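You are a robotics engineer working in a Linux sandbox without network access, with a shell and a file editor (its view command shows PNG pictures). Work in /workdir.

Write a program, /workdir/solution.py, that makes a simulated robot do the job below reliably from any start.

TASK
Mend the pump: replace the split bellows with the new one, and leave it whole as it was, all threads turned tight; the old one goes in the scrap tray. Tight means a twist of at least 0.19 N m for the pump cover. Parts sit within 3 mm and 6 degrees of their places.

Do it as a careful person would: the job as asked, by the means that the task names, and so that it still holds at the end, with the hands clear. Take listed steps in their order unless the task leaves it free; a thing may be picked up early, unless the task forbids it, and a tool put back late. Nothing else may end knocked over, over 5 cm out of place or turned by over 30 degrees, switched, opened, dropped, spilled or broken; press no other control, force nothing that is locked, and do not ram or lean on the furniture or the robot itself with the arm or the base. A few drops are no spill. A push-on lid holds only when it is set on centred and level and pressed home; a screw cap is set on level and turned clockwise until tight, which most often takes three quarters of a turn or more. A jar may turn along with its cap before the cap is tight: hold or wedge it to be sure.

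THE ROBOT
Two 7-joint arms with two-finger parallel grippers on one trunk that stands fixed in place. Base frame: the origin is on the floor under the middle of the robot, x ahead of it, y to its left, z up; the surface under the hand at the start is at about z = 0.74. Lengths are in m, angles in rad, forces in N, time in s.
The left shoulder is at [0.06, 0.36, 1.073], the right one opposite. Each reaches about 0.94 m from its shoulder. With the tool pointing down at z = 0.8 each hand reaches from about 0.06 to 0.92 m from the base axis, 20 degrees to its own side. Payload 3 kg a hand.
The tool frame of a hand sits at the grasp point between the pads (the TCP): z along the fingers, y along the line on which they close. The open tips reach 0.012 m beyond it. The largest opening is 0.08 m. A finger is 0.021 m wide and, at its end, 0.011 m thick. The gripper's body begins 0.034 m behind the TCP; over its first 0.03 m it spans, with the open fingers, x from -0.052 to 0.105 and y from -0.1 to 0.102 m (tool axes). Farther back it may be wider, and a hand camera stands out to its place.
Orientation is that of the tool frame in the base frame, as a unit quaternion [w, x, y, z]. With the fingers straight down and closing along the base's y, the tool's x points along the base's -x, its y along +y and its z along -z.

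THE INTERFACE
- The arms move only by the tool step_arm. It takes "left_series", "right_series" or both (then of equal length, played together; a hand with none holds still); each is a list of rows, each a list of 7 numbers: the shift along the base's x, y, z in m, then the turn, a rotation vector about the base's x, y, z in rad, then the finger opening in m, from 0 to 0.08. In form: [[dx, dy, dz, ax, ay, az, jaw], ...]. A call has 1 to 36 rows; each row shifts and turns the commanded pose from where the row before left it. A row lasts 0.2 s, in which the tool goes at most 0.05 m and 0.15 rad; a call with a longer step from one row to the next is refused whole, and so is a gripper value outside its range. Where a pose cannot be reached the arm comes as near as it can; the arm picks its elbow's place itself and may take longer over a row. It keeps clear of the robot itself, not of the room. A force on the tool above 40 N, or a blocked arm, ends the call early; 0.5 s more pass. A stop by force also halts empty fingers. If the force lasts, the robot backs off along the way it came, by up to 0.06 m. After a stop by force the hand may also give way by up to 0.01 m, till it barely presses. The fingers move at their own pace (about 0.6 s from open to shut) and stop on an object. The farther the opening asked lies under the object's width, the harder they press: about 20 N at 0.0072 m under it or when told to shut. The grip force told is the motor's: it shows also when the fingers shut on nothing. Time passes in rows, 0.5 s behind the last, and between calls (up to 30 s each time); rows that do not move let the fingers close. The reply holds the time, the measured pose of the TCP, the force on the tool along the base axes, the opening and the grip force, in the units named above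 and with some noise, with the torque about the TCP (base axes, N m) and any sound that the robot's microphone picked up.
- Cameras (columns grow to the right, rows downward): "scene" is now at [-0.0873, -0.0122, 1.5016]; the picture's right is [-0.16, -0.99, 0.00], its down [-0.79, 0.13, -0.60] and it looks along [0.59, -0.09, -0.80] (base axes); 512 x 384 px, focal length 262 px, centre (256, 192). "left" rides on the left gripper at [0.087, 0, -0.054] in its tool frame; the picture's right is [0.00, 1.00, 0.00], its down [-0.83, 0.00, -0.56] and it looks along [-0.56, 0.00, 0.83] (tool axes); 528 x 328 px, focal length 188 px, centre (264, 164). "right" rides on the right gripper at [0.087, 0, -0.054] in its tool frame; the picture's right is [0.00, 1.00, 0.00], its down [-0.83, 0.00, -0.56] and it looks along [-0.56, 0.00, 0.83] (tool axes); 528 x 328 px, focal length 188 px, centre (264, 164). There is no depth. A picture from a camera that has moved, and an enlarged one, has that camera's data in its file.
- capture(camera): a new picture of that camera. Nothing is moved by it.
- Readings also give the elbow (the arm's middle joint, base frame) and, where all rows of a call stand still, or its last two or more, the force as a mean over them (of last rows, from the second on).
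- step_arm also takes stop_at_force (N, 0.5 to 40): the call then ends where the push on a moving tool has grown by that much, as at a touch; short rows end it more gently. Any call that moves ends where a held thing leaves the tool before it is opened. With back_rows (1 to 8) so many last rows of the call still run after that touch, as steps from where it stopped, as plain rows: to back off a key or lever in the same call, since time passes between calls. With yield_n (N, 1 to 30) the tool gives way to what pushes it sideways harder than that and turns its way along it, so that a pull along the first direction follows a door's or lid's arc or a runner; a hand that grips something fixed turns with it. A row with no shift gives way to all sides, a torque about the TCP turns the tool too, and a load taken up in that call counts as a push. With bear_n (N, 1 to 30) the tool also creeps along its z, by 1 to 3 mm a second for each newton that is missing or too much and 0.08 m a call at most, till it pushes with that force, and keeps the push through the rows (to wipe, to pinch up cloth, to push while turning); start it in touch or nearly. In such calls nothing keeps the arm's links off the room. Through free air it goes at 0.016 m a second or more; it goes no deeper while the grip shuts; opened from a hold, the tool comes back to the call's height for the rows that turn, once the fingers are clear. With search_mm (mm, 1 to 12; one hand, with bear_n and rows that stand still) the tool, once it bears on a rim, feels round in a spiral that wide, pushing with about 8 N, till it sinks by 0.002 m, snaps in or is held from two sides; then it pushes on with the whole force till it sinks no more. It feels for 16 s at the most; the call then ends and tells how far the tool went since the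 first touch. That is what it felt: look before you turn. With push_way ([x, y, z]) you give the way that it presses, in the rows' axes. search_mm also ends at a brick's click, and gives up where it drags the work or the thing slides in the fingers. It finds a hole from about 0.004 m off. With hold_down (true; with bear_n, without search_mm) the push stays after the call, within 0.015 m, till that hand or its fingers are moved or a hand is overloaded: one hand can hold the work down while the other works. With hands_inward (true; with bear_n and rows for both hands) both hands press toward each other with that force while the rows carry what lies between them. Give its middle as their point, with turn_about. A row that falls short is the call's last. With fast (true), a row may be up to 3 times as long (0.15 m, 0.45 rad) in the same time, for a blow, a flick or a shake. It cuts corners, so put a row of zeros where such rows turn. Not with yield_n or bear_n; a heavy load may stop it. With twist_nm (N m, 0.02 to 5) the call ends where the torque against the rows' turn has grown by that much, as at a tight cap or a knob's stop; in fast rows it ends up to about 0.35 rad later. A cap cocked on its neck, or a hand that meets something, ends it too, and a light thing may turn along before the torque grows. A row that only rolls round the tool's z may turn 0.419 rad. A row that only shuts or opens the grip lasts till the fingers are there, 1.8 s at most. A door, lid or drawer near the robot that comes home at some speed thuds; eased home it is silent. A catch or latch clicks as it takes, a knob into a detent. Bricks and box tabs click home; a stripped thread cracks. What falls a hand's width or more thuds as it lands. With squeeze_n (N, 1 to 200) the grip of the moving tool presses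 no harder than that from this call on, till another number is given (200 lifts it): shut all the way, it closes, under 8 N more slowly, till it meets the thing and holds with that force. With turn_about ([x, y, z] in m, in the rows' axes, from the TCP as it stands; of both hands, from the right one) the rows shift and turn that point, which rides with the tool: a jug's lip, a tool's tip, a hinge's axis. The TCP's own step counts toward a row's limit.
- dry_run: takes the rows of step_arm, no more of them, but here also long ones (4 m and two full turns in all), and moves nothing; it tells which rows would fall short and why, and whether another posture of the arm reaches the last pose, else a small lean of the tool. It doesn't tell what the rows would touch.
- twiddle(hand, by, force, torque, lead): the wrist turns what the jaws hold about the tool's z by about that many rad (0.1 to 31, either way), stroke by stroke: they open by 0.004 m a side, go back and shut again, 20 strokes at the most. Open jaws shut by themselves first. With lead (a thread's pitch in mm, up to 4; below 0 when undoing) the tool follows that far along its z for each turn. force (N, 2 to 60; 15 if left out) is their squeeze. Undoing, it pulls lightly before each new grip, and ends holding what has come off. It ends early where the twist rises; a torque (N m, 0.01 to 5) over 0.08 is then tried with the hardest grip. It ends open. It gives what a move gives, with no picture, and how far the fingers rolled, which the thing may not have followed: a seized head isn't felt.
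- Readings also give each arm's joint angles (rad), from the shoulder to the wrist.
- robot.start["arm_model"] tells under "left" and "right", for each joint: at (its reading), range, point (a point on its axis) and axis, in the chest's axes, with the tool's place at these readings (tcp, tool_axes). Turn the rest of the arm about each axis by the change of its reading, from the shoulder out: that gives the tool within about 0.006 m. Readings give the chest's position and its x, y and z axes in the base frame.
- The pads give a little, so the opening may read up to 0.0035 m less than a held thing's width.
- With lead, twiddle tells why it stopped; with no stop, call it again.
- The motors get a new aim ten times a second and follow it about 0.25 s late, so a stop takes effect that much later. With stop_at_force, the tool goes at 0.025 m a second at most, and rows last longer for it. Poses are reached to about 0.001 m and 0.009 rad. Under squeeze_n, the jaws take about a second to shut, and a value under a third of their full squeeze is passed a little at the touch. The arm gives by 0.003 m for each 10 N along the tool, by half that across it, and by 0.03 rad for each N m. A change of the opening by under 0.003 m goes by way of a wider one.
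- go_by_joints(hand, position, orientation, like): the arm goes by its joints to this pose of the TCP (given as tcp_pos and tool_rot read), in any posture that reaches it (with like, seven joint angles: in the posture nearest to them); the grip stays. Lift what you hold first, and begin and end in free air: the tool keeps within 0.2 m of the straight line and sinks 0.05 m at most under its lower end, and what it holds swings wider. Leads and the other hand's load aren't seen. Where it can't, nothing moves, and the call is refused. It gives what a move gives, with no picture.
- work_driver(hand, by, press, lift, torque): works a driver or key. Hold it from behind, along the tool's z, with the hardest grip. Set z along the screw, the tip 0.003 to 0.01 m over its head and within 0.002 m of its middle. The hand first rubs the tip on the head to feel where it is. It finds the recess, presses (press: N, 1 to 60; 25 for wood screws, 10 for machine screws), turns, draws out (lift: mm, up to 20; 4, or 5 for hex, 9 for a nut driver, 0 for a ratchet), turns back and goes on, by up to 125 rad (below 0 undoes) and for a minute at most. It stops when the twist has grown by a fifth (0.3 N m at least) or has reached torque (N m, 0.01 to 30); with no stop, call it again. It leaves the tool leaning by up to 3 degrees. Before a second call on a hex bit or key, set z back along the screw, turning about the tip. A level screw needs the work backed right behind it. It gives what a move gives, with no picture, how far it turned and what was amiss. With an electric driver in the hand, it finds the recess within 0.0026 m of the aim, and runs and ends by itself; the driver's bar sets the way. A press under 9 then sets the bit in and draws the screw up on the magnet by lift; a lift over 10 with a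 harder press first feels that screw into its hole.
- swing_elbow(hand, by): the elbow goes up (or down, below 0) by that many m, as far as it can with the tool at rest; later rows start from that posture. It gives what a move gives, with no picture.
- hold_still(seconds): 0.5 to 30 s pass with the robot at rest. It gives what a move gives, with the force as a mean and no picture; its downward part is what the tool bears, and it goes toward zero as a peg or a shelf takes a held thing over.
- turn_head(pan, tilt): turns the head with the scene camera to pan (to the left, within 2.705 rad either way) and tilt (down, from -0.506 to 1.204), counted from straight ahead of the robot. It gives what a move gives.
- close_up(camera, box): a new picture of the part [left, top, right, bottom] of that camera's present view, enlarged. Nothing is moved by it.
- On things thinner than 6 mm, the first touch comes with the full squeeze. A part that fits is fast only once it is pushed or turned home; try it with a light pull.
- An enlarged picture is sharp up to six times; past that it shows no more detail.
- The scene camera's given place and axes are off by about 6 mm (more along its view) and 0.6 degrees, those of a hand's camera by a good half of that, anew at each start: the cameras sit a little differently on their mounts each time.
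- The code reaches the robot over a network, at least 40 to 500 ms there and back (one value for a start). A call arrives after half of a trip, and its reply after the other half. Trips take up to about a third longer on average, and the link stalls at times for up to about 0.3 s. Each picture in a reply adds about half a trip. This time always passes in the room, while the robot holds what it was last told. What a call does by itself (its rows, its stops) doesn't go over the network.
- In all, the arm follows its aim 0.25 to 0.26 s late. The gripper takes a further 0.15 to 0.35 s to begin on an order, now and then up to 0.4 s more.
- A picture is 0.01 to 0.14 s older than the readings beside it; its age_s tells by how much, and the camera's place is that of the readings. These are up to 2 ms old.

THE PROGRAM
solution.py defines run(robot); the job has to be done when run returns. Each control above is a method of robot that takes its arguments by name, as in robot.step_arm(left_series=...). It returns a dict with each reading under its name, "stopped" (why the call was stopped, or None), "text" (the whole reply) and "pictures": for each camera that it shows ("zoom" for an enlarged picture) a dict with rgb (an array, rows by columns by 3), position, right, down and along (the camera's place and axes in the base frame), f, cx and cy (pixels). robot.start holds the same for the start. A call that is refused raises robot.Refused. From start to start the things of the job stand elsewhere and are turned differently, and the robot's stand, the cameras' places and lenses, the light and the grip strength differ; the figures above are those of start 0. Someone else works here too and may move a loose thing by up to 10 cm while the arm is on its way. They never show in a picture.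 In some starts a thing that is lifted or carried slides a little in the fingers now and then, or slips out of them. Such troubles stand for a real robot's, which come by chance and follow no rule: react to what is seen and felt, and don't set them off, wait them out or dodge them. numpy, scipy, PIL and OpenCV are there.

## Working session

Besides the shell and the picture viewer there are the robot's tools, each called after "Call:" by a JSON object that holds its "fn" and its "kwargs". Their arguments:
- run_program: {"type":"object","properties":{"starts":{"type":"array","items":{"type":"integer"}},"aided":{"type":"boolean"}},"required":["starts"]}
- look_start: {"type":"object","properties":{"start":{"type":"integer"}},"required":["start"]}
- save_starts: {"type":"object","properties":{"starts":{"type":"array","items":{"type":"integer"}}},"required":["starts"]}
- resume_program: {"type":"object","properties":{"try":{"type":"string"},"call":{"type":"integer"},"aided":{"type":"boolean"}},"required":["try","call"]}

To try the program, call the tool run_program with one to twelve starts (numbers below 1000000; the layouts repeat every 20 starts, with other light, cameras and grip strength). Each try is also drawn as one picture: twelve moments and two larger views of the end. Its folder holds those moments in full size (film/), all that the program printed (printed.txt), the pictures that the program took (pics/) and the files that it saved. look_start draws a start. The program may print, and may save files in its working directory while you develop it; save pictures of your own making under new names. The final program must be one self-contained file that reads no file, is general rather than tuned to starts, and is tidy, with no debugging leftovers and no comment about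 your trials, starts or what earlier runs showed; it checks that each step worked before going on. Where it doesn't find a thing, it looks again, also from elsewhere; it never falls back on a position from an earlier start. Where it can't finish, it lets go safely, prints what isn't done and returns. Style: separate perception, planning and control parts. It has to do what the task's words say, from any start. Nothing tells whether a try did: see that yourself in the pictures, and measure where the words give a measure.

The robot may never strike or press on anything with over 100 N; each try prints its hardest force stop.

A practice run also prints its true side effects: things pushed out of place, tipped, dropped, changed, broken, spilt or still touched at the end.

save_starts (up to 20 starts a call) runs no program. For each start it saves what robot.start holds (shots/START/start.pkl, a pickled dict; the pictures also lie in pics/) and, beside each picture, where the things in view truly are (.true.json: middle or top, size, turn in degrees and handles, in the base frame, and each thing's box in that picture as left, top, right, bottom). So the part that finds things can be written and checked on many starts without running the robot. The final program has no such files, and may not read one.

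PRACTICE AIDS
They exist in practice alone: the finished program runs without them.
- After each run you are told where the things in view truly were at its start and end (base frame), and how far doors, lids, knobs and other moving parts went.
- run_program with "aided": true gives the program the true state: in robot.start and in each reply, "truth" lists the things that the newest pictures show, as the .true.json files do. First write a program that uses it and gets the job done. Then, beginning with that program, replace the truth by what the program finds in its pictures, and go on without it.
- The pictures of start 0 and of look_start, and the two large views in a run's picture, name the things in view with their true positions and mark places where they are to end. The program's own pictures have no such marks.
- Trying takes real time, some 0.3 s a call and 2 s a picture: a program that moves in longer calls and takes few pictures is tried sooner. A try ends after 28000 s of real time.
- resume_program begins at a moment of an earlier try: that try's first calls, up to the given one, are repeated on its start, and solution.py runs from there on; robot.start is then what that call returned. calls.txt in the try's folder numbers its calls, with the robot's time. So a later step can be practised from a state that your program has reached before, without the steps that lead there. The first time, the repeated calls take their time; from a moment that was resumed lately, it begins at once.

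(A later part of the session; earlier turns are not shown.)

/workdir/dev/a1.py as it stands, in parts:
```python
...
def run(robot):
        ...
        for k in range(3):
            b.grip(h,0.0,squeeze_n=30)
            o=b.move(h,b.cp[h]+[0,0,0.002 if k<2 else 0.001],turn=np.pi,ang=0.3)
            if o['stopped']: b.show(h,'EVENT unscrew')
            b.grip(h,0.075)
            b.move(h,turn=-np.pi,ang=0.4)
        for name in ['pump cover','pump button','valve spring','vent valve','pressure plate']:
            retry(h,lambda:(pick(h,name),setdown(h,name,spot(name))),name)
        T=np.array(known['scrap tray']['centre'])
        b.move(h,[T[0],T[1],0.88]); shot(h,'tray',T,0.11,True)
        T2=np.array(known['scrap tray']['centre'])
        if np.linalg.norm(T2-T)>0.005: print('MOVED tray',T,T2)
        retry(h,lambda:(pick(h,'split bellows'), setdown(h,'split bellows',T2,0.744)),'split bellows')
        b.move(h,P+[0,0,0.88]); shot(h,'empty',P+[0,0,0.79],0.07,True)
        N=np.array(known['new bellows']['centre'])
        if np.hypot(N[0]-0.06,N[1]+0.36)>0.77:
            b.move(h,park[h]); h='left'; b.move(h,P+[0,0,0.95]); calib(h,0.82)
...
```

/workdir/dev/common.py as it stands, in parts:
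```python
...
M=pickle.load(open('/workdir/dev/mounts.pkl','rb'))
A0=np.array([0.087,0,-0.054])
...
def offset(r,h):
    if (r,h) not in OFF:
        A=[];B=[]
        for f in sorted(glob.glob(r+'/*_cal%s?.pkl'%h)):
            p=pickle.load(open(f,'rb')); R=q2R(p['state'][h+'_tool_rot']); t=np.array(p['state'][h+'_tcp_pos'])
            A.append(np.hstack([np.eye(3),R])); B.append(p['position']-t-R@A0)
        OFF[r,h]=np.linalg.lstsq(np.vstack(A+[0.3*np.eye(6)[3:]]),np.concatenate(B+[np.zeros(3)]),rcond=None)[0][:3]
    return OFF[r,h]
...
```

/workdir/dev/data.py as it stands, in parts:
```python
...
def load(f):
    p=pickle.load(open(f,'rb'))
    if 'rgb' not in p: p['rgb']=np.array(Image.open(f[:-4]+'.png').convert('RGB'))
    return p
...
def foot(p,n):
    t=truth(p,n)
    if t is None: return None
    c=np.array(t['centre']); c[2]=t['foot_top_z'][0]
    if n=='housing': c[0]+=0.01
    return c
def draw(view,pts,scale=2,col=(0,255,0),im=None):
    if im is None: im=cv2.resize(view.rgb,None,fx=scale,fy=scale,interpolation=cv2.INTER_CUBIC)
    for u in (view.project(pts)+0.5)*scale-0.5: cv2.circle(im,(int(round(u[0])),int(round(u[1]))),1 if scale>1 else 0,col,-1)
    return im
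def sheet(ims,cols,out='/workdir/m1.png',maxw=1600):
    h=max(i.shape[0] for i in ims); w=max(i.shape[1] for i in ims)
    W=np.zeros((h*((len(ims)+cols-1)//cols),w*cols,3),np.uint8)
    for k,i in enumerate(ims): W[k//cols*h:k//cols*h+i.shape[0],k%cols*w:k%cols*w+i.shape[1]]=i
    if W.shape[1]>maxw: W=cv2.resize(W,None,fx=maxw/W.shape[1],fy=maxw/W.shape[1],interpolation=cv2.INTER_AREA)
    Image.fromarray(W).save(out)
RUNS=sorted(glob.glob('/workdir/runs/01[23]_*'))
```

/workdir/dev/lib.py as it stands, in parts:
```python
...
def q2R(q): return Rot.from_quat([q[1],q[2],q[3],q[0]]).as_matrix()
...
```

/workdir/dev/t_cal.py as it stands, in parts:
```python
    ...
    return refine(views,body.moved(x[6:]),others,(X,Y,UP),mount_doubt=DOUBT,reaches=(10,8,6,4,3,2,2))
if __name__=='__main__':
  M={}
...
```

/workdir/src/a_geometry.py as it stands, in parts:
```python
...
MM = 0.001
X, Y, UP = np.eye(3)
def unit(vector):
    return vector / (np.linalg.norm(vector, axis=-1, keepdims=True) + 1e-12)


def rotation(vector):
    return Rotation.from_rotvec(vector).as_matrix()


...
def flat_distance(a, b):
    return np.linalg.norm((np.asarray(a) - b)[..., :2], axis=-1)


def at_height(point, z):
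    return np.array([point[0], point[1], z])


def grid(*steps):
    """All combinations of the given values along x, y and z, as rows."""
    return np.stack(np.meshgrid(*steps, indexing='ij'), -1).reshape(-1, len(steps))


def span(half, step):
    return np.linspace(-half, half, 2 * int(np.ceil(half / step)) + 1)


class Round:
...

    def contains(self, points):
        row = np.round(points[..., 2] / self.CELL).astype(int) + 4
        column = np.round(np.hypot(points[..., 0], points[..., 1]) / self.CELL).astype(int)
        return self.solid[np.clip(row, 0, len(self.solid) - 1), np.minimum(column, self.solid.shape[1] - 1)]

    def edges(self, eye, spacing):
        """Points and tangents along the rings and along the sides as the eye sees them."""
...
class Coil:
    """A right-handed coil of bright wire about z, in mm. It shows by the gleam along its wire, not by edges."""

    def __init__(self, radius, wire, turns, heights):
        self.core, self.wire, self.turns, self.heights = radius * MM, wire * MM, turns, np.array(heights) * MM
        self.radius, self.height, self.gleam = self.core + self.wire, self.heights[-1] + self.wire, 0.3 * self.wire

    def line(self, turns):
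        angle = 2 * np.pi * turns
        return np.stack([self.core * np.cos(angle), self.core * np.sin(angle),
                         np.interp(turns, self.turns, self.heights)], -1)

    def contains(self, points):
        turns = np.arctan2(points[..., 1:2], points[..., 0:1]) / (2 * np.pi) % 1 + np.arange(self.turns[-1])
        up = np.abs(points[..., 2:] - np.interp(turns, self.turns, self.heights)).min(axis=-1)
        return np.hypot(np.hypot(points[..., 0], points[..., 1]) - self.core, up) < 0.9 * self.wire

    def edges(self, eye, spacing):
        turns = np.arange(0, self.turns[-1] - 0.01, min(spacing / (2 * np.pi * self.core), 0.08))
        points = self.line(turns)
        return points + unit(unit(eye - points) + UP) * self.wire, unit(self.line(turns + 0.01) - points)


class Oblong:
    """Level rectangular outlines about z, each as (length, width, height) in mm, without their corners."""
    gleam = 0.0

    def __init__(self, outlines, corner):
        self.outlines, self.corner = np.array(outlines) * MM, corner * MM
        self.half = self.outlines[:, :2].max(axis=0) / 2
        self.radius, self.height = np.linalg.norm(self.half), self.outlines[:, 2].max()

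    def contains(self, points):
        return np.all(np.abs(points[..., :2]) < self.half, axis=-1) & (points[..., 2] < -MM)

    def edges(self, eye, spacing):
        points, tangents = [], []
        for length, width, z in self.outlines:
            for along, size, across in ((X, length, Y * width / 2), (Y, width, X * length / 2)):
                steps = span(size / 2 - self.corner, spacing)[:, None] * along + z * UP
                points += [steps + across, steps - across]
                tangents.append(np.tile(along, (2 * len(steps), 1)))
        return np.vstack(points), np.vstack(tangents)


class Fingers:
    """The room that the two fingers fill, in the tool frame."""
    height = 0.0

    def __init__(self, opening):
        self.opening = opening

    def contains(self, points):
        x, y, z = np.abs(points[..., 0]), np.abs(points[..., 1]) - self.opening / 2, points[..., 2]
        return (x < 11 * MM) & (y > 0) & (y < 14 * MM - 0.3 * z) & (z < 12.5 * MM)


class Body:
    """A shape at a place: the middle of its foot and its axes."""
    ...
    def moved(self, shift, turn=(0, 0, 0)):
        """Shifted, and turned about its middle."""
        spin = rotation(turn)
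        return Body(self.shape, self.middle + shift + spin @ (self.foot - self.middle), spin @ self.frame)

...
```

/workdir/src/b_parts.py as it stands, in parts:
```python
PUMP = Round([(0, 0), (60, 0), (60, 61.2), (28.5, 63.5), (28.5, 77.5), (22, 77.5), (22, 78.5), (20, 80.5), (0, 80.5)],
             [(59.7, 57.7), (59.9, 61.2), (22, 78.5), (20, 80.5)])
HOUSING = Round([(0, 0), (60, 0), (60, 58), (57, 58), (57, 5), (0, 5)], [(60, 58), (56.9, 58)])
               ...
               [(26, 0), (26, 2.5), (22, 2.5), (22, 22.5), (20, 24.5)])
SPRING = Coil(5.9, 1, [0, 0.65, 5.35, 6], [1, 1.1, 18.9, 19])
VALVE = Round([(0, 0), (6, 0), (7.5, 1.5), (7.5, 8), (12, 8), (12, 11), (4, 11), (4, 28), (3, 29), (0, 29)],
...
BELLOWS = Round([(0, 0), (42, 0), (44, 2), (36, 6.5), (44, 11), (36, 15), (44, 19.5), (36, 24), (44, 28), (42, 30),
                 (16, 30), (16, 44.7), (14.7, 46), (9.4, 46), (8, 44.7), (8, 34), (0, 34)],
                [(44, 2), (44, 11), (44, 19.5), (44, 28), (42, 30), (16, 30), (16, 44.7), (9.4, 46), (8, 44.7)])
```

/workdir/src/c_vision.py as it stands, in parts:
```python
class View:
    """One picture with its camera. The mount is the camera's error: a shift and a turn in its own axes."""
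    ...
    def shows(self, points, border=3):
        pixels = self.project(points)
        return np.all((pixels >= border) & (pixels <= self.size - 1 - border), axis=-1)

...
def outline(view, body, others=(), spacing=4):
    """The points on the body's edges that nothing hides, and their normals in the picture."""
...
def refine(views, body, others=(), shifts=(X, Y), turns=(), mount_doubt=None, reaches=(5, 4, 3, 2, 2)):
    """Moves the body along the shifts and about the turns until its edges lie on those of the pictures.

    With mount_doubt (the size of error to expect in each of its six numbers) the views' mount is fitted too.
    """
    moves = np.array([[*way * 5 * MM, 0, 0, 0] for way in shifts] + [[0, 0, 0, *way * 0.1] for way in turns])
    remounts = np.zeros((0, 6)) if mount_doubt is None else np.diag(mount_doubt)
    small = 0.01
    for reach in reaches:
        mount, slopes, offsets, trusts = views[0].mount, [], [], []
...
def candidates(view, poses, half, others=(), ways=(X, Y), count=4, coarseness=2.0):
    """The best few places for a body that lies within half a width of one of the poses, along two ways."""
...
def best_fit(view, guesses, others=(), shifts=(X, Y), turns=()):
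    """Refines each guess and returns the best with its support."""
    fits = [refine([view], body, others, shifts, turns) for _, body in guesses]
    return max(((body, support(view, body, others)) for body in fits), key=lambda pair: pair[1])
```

```bash
cd /workdir; export OMP_NUM_THREADS=1 OPENBLAS_NUM_THREADS=1; python3 - <<'EOF'
s=open('src/a_geometry.py').read()
s=s.replace('''    def contains(self, points):
        return self.shape.contains((points - self.foot) @ self.frame)
''','''    def contains(self, points):
        local = (points - self.foot) @ self.frame
        inside = np.einsum('...i,...i', local, local) < self.shape.radius ** 2 + self.shape.height ** 2
        inside[inside] = self.shape.contains(local[inside])
        return inside
''')
s=s.replace('''    height = 0.0

    def __init__(self, opening):''','''    radius, height = 0.1, 0.0

    def __init__(self, opening):''')
s=s.replace('''    """A right-handed coil of bright wire about z, in mm. It shows by the gleam along its wire, not by edges."""

    def __init__(self, radius, wire, turns, heights):''','''    """A right-handed coil of bright wire about z, in mm. From afar it shows by the gleam along its wire."""

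    def __init__(self, radius, wire, turns, heights, afar):''')
s=s.replace("self.heights[-1] + self.wire, 0.3 * self.wire","self.heights[-1] + self.wire, afar * 0.3 * self.wire")
s=s.replace('''        return points + unit(unit(eye - points) + UP) * self.wire, unit(self.line(turns + 0.01) - points)
''','''        tangents, sight = unit(self.line(turns + 0.01) - points), unit(eye - points)
        if self.gleam:
            return points + unit(sight + UP) * self.wire, tangents
        aside = unit(np.cross(tangents, sight)) * self.wire
        return np.vstack([points + aside, points - aside]), np.vstack([tangents, tangents])
''')
open('src/a_geometry.py','w').write(s)
s=open('src/b_parts.py').read()
s=s.replace("SPRING = Coil(5.9, 1, [0, 0.65, 5.35, 6], [1, 1.1, 18.9, 19])","SPRING, SPRING_NEAR = (Coil(5.9, 1.02, [0, 1, 5, 6], [1, 2.5, 17.5, 19], afar) for afar in (True, False))")
s=s.replace("[(59.7, 57.7), (59.9, 61.2), (22, 78.5), (20, 80.5)])","[(59.7, 57.7), (59.9, 61.2), (22, 78.5), (20, 80.5)])")
s+='''TRAY = Oblong([(140, 130, 30), (134, 124, 30)], 12)
MAT = Oblong([(315, 280, 0), (301, 266, 0)], 5)
'''
open('src/b_parts.py','w').write(s)
EOF
cd dev; cat > t_scene.py <<'EOF'
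from common import *
import time
def tiles(view,poses,centre,half,tile):
    out=[]
    for s in grid(span(half[0]-tile,2*tile),span(half[1]-tile,2*tile),[0]):
        for b in poses:
            t=b.moved(at_height(centre-b.foot,0)+s)
            if view.shows(t.middle,0): out.append(t)
    return out
if __name__=='__main__':
  if sys.argv[1]=='pump':
    L=[(load(f),f) for f in sorted(glob.glob('/workdir/runs/01*/001_survey_full.pkl'))]
    for i in range(20):
        p=pickle.load(open(f'/workdir/shots/{i}/start.pkl','rb'))['pictures']['scene']; p['truth']=json.load(open(f'/workdir/shots/{i}/pics/000_scene.true.json'))['things']; L.append((p,i))
    for p,f in L:
        t0=time.time(); v=View(p,np.zeros(6)); P=foot(p,'cover')
        c=candidates(v,tiles(v,[Body(PUMP,[0,0,.75])],np.array([0.6,0,0]),(0.4,0.6),0.1),0.1,count=4,coarseness=1)
        print(str(f)[-28:-16] if isinstance(f,str) else f,[(round(float(s),2),int(flat_distance(b.foot,P)*1000)) for s,b in c],round(time.time()-t0,1))
  else:
    ims=[]
    for f in sorted(glob.glob('/workdir/runs/01*/001_survey.pkl')):
        p=load(f); v=View(p,np.zeros(6)); P=foot(p,'cover'); t0=time.time()
        pump,s=best_fit(v,candidates(v,[Body(PUMP,at_height(P,.75))],0.04,coarseness=1.3)); e=at_height(pump.foot-P,0)
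        print(f[-28:-15],'pump',round(s,2),np.round(e*1000))
        im=draw(v,outline(v,pump)[0],1)
        for name,shape,yaws,tr in (('new',BELLOWS,[0],foot(p,'new')),('tray',TRAY,np.arange(0,np.pi,np.pi/18),foot(p,'scrap tray')),('mat',MAT,np.arange(0,np.pi,np.pi/18),P+[0.005,-0.24,0])):
            t0=time.time()
            c=candidates(v,tiles(v,[Body(shape,[0,0,.74],rotation(UP*a)) for a in yaws],pump.foot,(0.4,0.5),0.1),0.1,[pump],count=5,coarseness=1.3 if name=='new' else 2.5)
            fits=[best_fit(v,[k],[pump],turns=() if name=='new' else (UP,)) for k in c]
            print('    ',name,[(round(float(k[0]),2),round(s,2),int(flat_distance(b.foot-e,tr)*1000)) for k,(b,s) in zip(c,fits)],round(time.time()-t0,1))
            b=max(fits,key=lambda x:x[1])[0]; im=draw(v,outline(v,b,[pump])[0],1,(255,0,255),im=im)
        ims.append(im)
    sheet(ims[:6],3)
EOF
python3 t_scene.py pump > /tmp/a.txt & python3 t_scene.py all; wait; cat /tmp/a.txt
```

```text
ns/012_start1 pump 0.67 [18. -2.  0.]
     new [(0.82, 0.58, 5), (0.52, 0.3, 24), (0.5, 0.3, 25), (0.48, 0.22, 204), (0.41, 0.0, 194)] 7.6
     tray [(0.9, 0.58, 7), (0.88, 0.59, 7), (0.82, 0.65, 30), (0.81, 0.57, 34), (0.8, 0.68, 10)] 13.5
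     mat [(0.85, 0.5, 14), (0.66, 0.52, 27), (0.61, 0.29, 414), (0.56, 0.31, 58), (0.56, 0.51, 21)] 26.8
s/012_start16 pump 0.74 [ 5. 19.  0.]
     new [(0.85, 0.71, 2), (0.49, 0.31, 23), (0.45, 0.23, 183), (0.44, 0.21, 325), (0.43, 0.16, 294)] 7.7
     tray [(0.89, 0.79, 1), (0.87, 0.79, 1), (0.82, 0.53, 17), (0.79, 0.62, 34), (0.79, 0.47, 21)] 14.5
     mat [(0.95, 0.77, 4), (0.62, 0.42, 32), (0.59, 0.34, 706), (0.59, 0.42, 55), (0.56, 0.42, 55)] 26.5
ns/013_start0 pump 0.76 [6. 4. 0.]
     new [(0.88, 0.74, 1), (0.86, 0.74, 1), (0.54, 0.33, 20), (0.54, 0.34, 20), (0.44, 0.29, 166)] 6.6
2_start1/001 [(0.84, 16), (0.68, 177), (0.66, 177), (0.56, 422)] 2.6
_start16/001 [(0.81, 22), (0.81, 21), (0.64, 427), (0.63, 142)] 1.8
3_start0/001 [(0.83, 4), (0.65, 334), (0.65, 335), (0.59, 167)] 2.0
_start13/001 [(0.78, 11), (0.64, 204), (0.64, 203), (0.59, 496)] 0.9
_start15/001 [(0.83, 6), (0.64, 13), (0.62, 175), (0.6, 176)] 1.8
_start17/001 [(0.85, 9), (0.65, 261), (0.61, 377), (0.6, 553)] 1.6
3_start3/001 [(0.89, 18), (0.85, 19), (0.62, 361), (0.6, 362)] 1.7
3_start4/001 [(0.78, 11), (0.77, 11), (0.65, 187), (0.64, 189)] 0.9
3_start6/001 [(0.85, 6), (0.83, 10), (0.79, 3), (0.76, 3)] 1.4
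3_start8/001 [(0.87, 10), (0.73, 187), (0.65, 20), (0.61, 417)] 1.3
0 [(0.85, 7), (0.64, 332), (0.64, 330), (0.57, 294)] 2.5
1 [(0.84, 12), (0.62, 174), (0.59, 422), (0.59, 172)] 1.8
2 [(0.89, 12), (0.68, 361), (0.68, 4), (0.65, 535)] 1.6
3 [(0.85, 19), (0.84, 18), (0.64, 357), (0.62, 362)] 1.8
4 [(0.73, 6), (0.73, 6), (0.62, 484), (0.61, 189)] 1.2
5 [(0.8, 4), (0.79, 8), (0.7, 283), (0.68, 281)] 1.3
6 [(0.83, 6), (0.82, 7), (0.79, 3), (0.76, 3)] 1.9
7 [(0.81, 9), (0.65, 275), (0.65, 273), (0.62, 273)] 1.4
8 [(0.86, 8), (0.65, 188), (0.56, 457), (0.56, 451)] 1.5
9 [(0.81, 4), (0.79, 4), (0.66, 180), (0.56, 479)] 1.2
10 [(0.81, 8), (0.77, 9), (0.64, 185), (0.63, 185)] 1.8
11 [(0.85, 6), (0.83, 6), (0.64, 169), (0.63, 393)] 1.1
12 [(0.8, 10), (0.78, 10), (0.65, 250), (0.6, 466)] 1.4
13 [(0.75, 14), (0.62, 205), (0.62, 208), (0.61, 495)] 1.1
14 [(0.84, 13), (0.82, 13), (0.62, 221), (0.61, 213)] 1.9
15 [(0.83, 6), (0.68, 13), (0.59, 174), (0.58, 176)] 1.9
16 [(0.79, 22), (0.79, 18), (0.63, 142), (0.59, 417)] 1.8
17 [(0.8, 13), (0.64, 264), (0.6, 372), (0.59, 548)] 1.6
18 [(0.74, 11), (0.68, 22), (0.68, 173), (0.61, 172)] 1.2
19 [(0.82, 4), (0.7, 384), (0.7, 385), (0.67, 385)] 1.6Traceback (most recent call last):
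  File "/workdir/dev/t_scene.py", line 30, in <module>
    print('    ',name,[(round(float(k[0]),2),round(s,2),int(flat_distance(b.foot-e,tr)*1000)) for k,(b,s) in zip(c,fits)],round(time.time()-t0,1))
                                                            ~~~~~~~~~~~~~^^^^^^^^^^^^^
  File "a_geometry", line 31, in flat_distance
TypeError: unsupported operand type(s) for -: 'float' and 'NoneType'
```

View /workdir/m1.png

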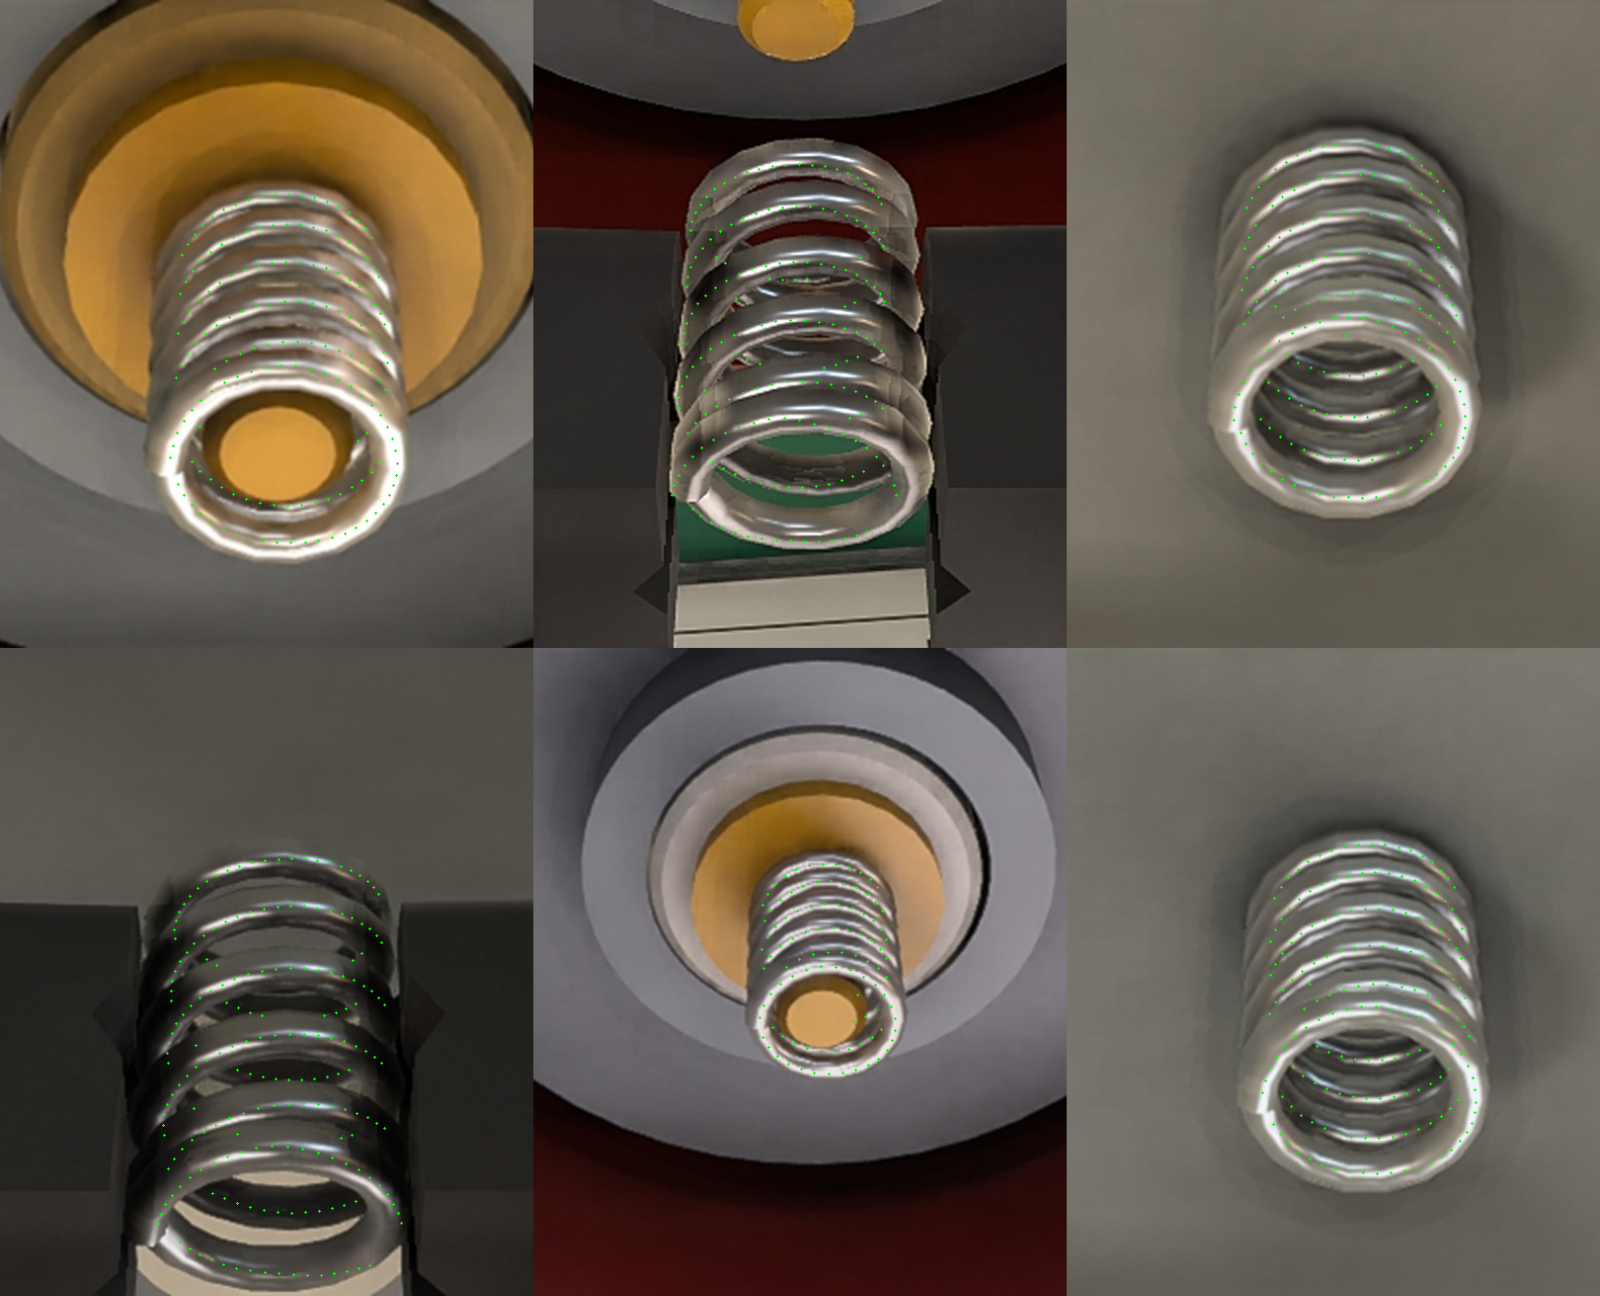

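```bash
cd /workdir; export OMP_NUM_THREADS=1 OPENBLAS_NUM_THREADS=1; python3 - <<'EOF'
s=open('src/a_geometry.py').read()
a=s.index('class Oblong:'); b=s.index('class Fingers:')
s=s[:a]+'''class Oblong:
    """A rectangle with a border and round corners, in mm: a tray with its wall and floor, or a flat mat."""
    gleam = 0.0

    def __init__(self, length, width, border, corner, height=0, floor=0):
        self.outer = np.array([length, width]) * MM / 2
        self.inner, self.corner = self.outer - border * MM, corner * MM
        self.radius, self.height, self.floor = np.linalg.norm(self.outer), height * MM, floor * MM

    def contains(self, points):
        flat, z = np.abs(points[..., :2]), points[..., 2]
        hollow = np.all(flat < self.inner + 0.3 * MM, axis=-1) & (z > self.floor)
        return np.all(flat < self.outer - 0.3 * MM, axis=-1) & (z > 0) & (z < self.height) & ~hollow

    def edges(self, eye, spacing):
        points, tangents = [], []
        for half, heights in ((self.outer, {0, self.height}), (self.inner, {self.floor, self.height})):
            for z in heights:
                for along, size, across in ((X, half[0], Y * half[1]), (Y, half[1], X * half[0])):
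                    steps = span(size - self.corner, 2 * spacing)[:, None] * along + z * UP
                    points += [steps + across, steps - across]
                    tangents.append(np.tile(along, (2 * len(steps), 1)))
        return np.vstack(points), np.vstack(tangents)


'''+s[b:]
open('src/a_geometry.py','w').write(s)
s=open('src/b_parts.py').read()
s=s[:s.index('TRAY')]+'''TRAY = Oblong(140, 130, 3, 12, 30, 4)
MAT = Oblong(315, 280, 7, 7)
'''
open('src/b_parts.py','w').write(s)
s=open('dev/t_scene.py').read()
s=s.replace("('tray',TRAY,np.arange(0,np.pi,np.pi/18),foot(p,'scrap tray'))","('tray',TRAY,np.arange(0,np.pi,np.pi/18),[np.array(t.get('top',t.get('centre'))) for t in load(f[:-4]+'_full.pkl')['truth'] if t['name']=='scrap tray'][0])")
s=s.replace("('mat',MAT,np.arange(0,np.pi,np.pi/18)","('mat',MAT,span(0.3,0.1)").replace("coarseness=1.3 if name=='new' else 2.5","coarseness={'new':2,'tray':2.5,'mat':3}[name]")
s=s.replace("sorted(glob.glob('/workdir/runs/01*/001_survey.pkl'))","sorted(glob.glob('/workdir/runs/01*/001_survey.pkl'))[int(sys.argv[2])::2]")
open('dev/t_scene.py','w').write(s)
EOF
cd dev; python3 t_scene.py all 0 > /tmp/a.txt & python3 t_scene.py all 1; wait; cat /tmp/a.txt
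```

```text
s/012_start16 pump 0.74 [ 5. 19.  0.]
     new [(0.83, 0.71, 2), (0.56, 0.24, 183), (0.49, 0.32, 23), (0.44, 0.21, 242), (0.42, 0.17, 294)] 3.0
     tray [(0.82, 0.73, 3), (0.78, 0.56, 4), (0.78, 0.73, 2), (0.72, 0.55, 4), (0.66, 0.44, 255)] 14.5
     mat [(0.93, 0.77, 4), (0.64, 0.77, 4), (0.63, 0.77, 4), (0.6, 0.3, 680), (0.57, 0.42, 55)] 4.4
s/013_start13 pump 0.75 [  7. -11.   0.]
     new [(0.82, 0.69, 0), (0.8, 0.69, 0), (0.55, 0.2, 280), (0.54, 0.34, 17), (0.42, 0.21, 406)] 2.5
     tray [(0.87, 0.72, 1), (0.83, 0.64, 22), (0.77, 0.43, 283), (0.74, 0.52, 9), (0.73, 0.57, 7)] 14.6
     mat [(0.93, 0.71, 12), (0.68, 0.58, 10), (0.67, 0.59, 10), (0.6, 0.27, 340), (0.6, 0.28, 407)] 4.6
s/013_start17 pump 0.66 [-4.  7.  0.]
     new [(0.84, 0.7, 3), (0.83, 0.7, 3), (0.58, 0.28, 226), (0.55, 0.24, 756), (0.53, 0.33, 25)] 3.0
     tray [(0.88, 0.69, 3), (0.85, 0.54, 9), (0.82, 0.54, 22), (0.75, 0.53, 24), (0.74, 0.38, 27)] 12.1
     mat [(0.74, 0.66, 8), (0.54, 0.61, 9), (0.49, 0.69, 2), (0.49, 0.33, 40), (0.49, 0.46, 25)] 4.3
ns/013_start4 pump 0.74 [-11.   1.   0.]
     new [(0.83, 0.71, 2), (0.55, 0.36, 19), (0.51, 0.22, 198), (0.43, 0.2, 290), (0.41, 0.34, 28)] 2.7
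     tray [(0.8, 0.65, 3), (0.8, 0.65, 3), (0.74, 0.51, 10), (0.74, 0.64, 3), (0.73, 0.65, 4)] 13.5
     mat [(0.92, 0.73, 7), (0.69, 0.73, 7), (0.65, 0.73, 7), (0.57, 0.44, 27), (0.53, 0.4, 61)] 4.7
ns/013_start8 pump 0.76 [10.  5.  0.]
     new [(0.82, 0.7, 4), (0.58, 0.24, 215), (0.52, 0.33, 17), (0.43, 0.2, 371), (0.41, 0.24, 249)] 2.6
     tray [(0.87, 0.71, 5), (0.82, 0.53, 15), (0.81, 0.53, 15), (0.81, 0.6, 1), (0.8, 0.46, 5)] 12.6
     mat [(0.92, 0.85, 2), (0.67, 0.85, 2), (0.65, 0.44, 621), (0.61, 0.85, 2), (0.56, 0.51, 33)] 4.7
ns/012_start1 pump 0.67 [18. -2.  0.]
     new [(0.8, 0.58, 5), (0.58, 0.21, 202), (0.53, 0.3, 24), (0.49, 0.3, 25), (0.41, 0.18, 268)] 2.5
     tray [(0.89, 0.72, 8), (0.86, 0.72, 8), (0.81, 0.56, 10), (0.8, 0.58, 29), (0.8, 0.72, 8)] 14.3
     mat [(0.86, 0.5, 13), (0.58, 0.4, 18), (0.55, 0.4, 13), (0.51, 0.45, 490), (0.5, 0.3, 740)] 3.8
ns/013_start0 pump 0.76 [6. 4. 0.]
     new [(0.87, 0.74, 1), (0.85, 0.74, 1), (0.57, 0.29, 166), (0.57, 0.29, 167), (0.49, 0.22, 198)] 2.7
     tray [(0.85, 0.66, 1), (0.83, 0.67, 1), (0.78, 0.58, 17), (0.78, 0.58, 17), (0.76, 0.54, 2)] 13.8
     mat [(0.94, 0.79, 5), (0.69, 0.79, 6), (0.68, 0.79, 5), (0.51, 0.34, 501), (0.5, 0.4, 576)] 4.3
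s/013_start15 pump 0.7 [ 1. -5.  0.]
     new [(0.83, 0.68, 1), (0.53, 0.32, 25), (0.52, 0.2, 254), (0.52, 0.68, 1), (0.51, 0.31, 24)] 3.1
     tray [(0.87, 0.76, 4), (0.87, 0.76, 4), (0.81, 0.49, 13), (0.81, 0.49, 14), (0.8, 0.51, 13)] 14.6
     mat [(0.91, 0.69, 5), (0.68, 0.58, 9), (0.65, 0.58, 9), (0.53, 0.43, 32), (0.53, 0.41, 62)] 4.3
ns/013_start3 pump 0.71 [-18.   0.   0.]
     new [(0.79, 0.68, 1), (0.79, 0.68, 1), (0.54, 0.31, 23), (0.53, 0.31, 23), (0.5, 0.21, 269)] 3.8
     tray [(0.91, 0.69, 2), (0.9, 0.69, 2), (0.8, 0.5, 7), (0.78, 0.54, 4), (0.76, 0.49, 13)] 13.2
     mat [(0.91, 0.81, 6), (0.66, 0.81, 6), (0.66, 0.81, 6), (0.63, 0.19, 590), (0.61, 0.29, 599)] 4.2
ns/013_start6 pump 0.73 [2. 8. 0.]
     new [(0.79, 0.61, 2), (0.54, 0.23, 186), (0.5, 0.28, 24), (0.44, 0.21, 307), (0.38, 0.16, 401)] 2.6
     tray [(0.93, 0.75, 2), (0.92, 0.75, 2), (0.82, 0.53, 11), (0.81, 0.53, 10), (0.72, 0.71, 3)] 11.5
     mat [(0.91, 0.72, 11), (0.62, 0.6, 8), (0.62, 0.6, 8), (0.57, 0.41, 55), (0.56, 0.43, 29)] 4.6
```

View /workdir/m1.png

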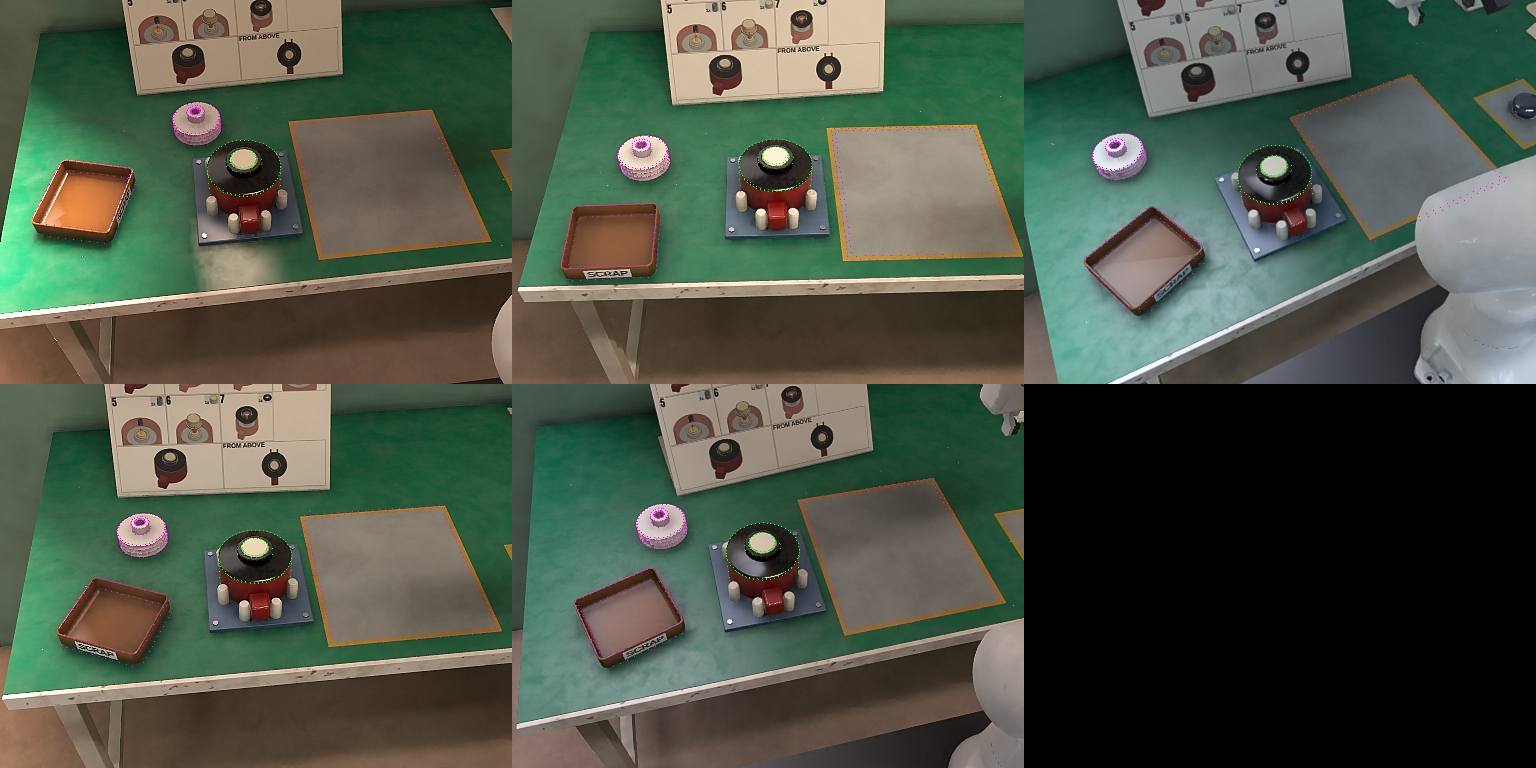

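```bash
cd /workdir/dev; cat > t1.py <<'EOF'
from common import *
for r in RUNS:
  for h in ('right','left'):
    A=[];B=[]
    for f in sorted(glob.glob(r+'/*_cal%s?.pkl'%h)):
        p=pickle.load(open(f,'rb')); R=q2R(p['state'][h+'_tool_rot']); t=np.array(p['state'][h+'_tcp_pos'])
        A.append(np.hstack([np.eye(3),R])); B.append(p['position']-t-R@A0)
    if not A: continue
    x=np.linalg.lstsq(np.vstack(A+[0.05*np.eye(6)[3:]]),np.concatenate(B+[np.zeros(3)]),rcond=None)[0]
    print(r[-8:],h,np.round(x*1000,2),'mean',np.round(np.mean(B,0)*1000,2),'z err with plain mean',round((M[r,h,'z']+offset(r,h)[2]-np.mean(B,0)[2])*1000,2))
s=pickle.load(open('/workdir/shots/3/start.pkl','rb')); print(s.keys()); print(s['arm_model']['right'] if 0 else json.dumps(s['arm_model']['right'],default=str)[:1500]); print(s['text'][:1500])
EOF
python3 t1.py; tail -20 /workdir/runs/013_start3/printed.txt; head -30 /workdir/runs/013_start3/calls.txt | cut -c1-250; ls /workdir/runs/013_start3/pics | head
```

```text
2_start1 right [-1.19  0.34  0.35 -0.57 -0.16 -0.12] mean [-0.92  0.4   0.42] z err with plain mean 0.23
_start16 right [ 0.66  0.02  1.36 -0.54  0.16  1.4 ] mean [ 0.71  0.21 -0.07] z err with plain mean 0.62
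3_start0 right [ 0.54  0.53  1.18 -0.7   0.16  0.91] mean [0.69 0.75 0.22] z err with plain mean 0.55
_start13 right [ 0.02 -1.05  0.4  -0.2  -0.03  0.26] mean [ 0.08 -1.01  0.13] z err with plain mean 0.51
_start13 left [-0.07  1.02 -0.77 -0.56 -0.25 -0.13] mean [ 0.32  1.1  -0.68] z err with plain mean 0.15
_start15 right [ 0.22  0.84  1.09 -0.51  0.17  0.58] mean [0.33 1.02 0.47] z err with plain mean -0.12
_start17 right [ 0.54 -0.69 -0.76 -0.45 -0.07 -0.92] mean [ 0.82 -0.62  0.09] z err with plain mean 0.8
3_start3 right [ 0.65  0.52 -0.32 -0.16 -0.07 -0.61] mean [0.78 0.53 0.27] z err with plain mean -0.18
3_start3 left [-0.83 -0.27  0.62 -0.41  0.11  1.22] mean [-0.73 -0.06 -0.61] z err with plain mean 0.03
3_start4 right [-0.64 -0.52  0.62 -0.36  0.25  0.42] mean [-0.6  -0.33  0.17] z err with plain mean 0.33
3_start4 left [ 0.66  0.15 -1.37 -0.33  0.01 -0.55] mean [ 0.86  0.28 -0.84] z err with plain mean -0.13
3_start6 right [-0.64 -0.42  0.74 -0.5   0.16  0.76] mean [-0.55 -0.24 -0.05] z err with plain mean 0.58
3_start6 left [ 0.69  0.    0.14 -0.58 -0.05  0.62] mean [ 0.94  0.19 -0.52] z err with plain mean 0.61
3_start8 right [ 0.49  0.33  0.05 -0.1   0.14 -0.27] mean [0.52 0.41 0.3 ] z err with plain mean -0.47
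dict_keys(['stopped', 'text', 'clock', 'left_tcp_pos', 'left_tool_rot', 'left_force', 'left_wrist_torque', 'left_opening', 'left_grip_force', 'left_joint angles', 'left_elbow', 'right_tcp_pos', 'right_tool_rot', 'right_force', 'right_wrist_torque', 'right_opening', 'right_grip_force', 'right_joint angles', 'right_elbow', 'chest position', 'chest axes', 'head pan, tilt', 'pictures', 'arm_model'])
{"at": [0.21852, 0.0384, 0.08552, 2.21657, -0.00436, 0.8868, 0.30631], "range": [[-2.86234, 2.86234], [-1.72788, 1.72788], [-2.86234, 2.86234], [0.10472, 3.03687], [-2.86234, 2.86234], [-0.57596, 3.12414], [-3.64774, 2.07694]], "point": [[0.06, -0.36, 0.0], [0.06, -0.36, 0.0], [0.0718, -0.3574, 0.3158], [0.1505, -0.3327, 0.3126], [0.484, -0.2274, 0.1339], [0.484, -0.2274, 0.1339], [0.5679, -0.2009, 0.0269]], "axis": [[0.0, 0.0, 1.0], [-0.2167, 0.9762, 0.0], [0.0375, 0.0083, 0.9993], [-0.2993, 0.9541, 0.0033], [0.7388, 0.234, -0.632], [-0.3019, 0.9533, 0.0], [0.0, -0.0001, -1.0]], "slides": [false, false, false, false, false, false, false], "tcp": [0.5679, -0.2009, -0.0731], "tool_axes": [[-1.0, -0.0005, 0.0], [-0.0005, 1.0, -0.0001], [0.0, -0.0001, -1.0]]}
clock: 0.0
left_tcp_pos: [0.5943, 0.2985, 1.01]
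left_tool_rot: [0.0, 0.0, 1.0, 0.0]
left_force: [-0.9, 0.9, -0.4]
left_wrist_torque: [0.01, 0.02, -0.01]
left_opening: 0.0801
left_grip_force: 0.0
left_joint angles: [0.087, 0.04, 0.028, 2.185, -0.002, 0.916, 0.117]
left_elbow: [0.1535, 0.3489, 1.385]
right_tcp_pos: [0.568, -0.2007, 0.9997]
right_tool_rot: [0.0, 0.0, 1.0, 0.0]
right_force: [0.8, -0.4, -1.4]
right_wrist_torque: [0.02, 0.03, 0.02]
right_opening: 0.0802
right_grip_force: 0.0
right_joint angles: [0.218, 0.038, 0.086, 2.217, -0.003, 0.887, 0.305]
right_elbow: [0.1505, -0.335, 1.3855]
chest position: [-0.0001, -0.0, 1.0728]
chest axes: [[1.0, 0.0004, 0.0], [-0.0004, 1.0, 0.0], [0.0, 0.0, 1.0]]
head pan, tilt: [0.124, 0.822]
     T pump cover [0.63, -0.071, 0.814] [0.12, 0.12, 0.026] 2.0 0 [0.801, 0.828]
1 2.1 s step_arm
2 5.3 s step_arm
3 6.6 s turn_head
4 6.8 s capture
5 7.3 s close_up
6 11.6 s step_arm
7 11.8 s capture
8 12.2 s close_up
9 14.5 s step_arm
10 14.7 s close_up
11 17.5 s step_arm
12 17.7 s close_up
13 20.8 s step_arm
14 21.0 s close_up
15 24.2 s step_arm
16 24.4 s close_up
17 26.9 s step_arm
18 27.8 s step_arm
19 28.6 s step_arm
20 29.5 s step_arm
21 30.5 s step_arm
22 31.4 s step_arm
23 33.4 s step_arm
24 36.2 s step_arm
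25 37.5 s step_arm
26 39.8 s step_arm
27 41.6 s step_arm
28 44.5 s step_arm
29 45.7 s step_arm
30 48.0 s step_arm
000_left.json
000_left.png
000_right.json
000_right.png
000_scene.json
000_scene.png
005_scene.json
005_scene.png
006_zoom.json
006_zoom.png
```

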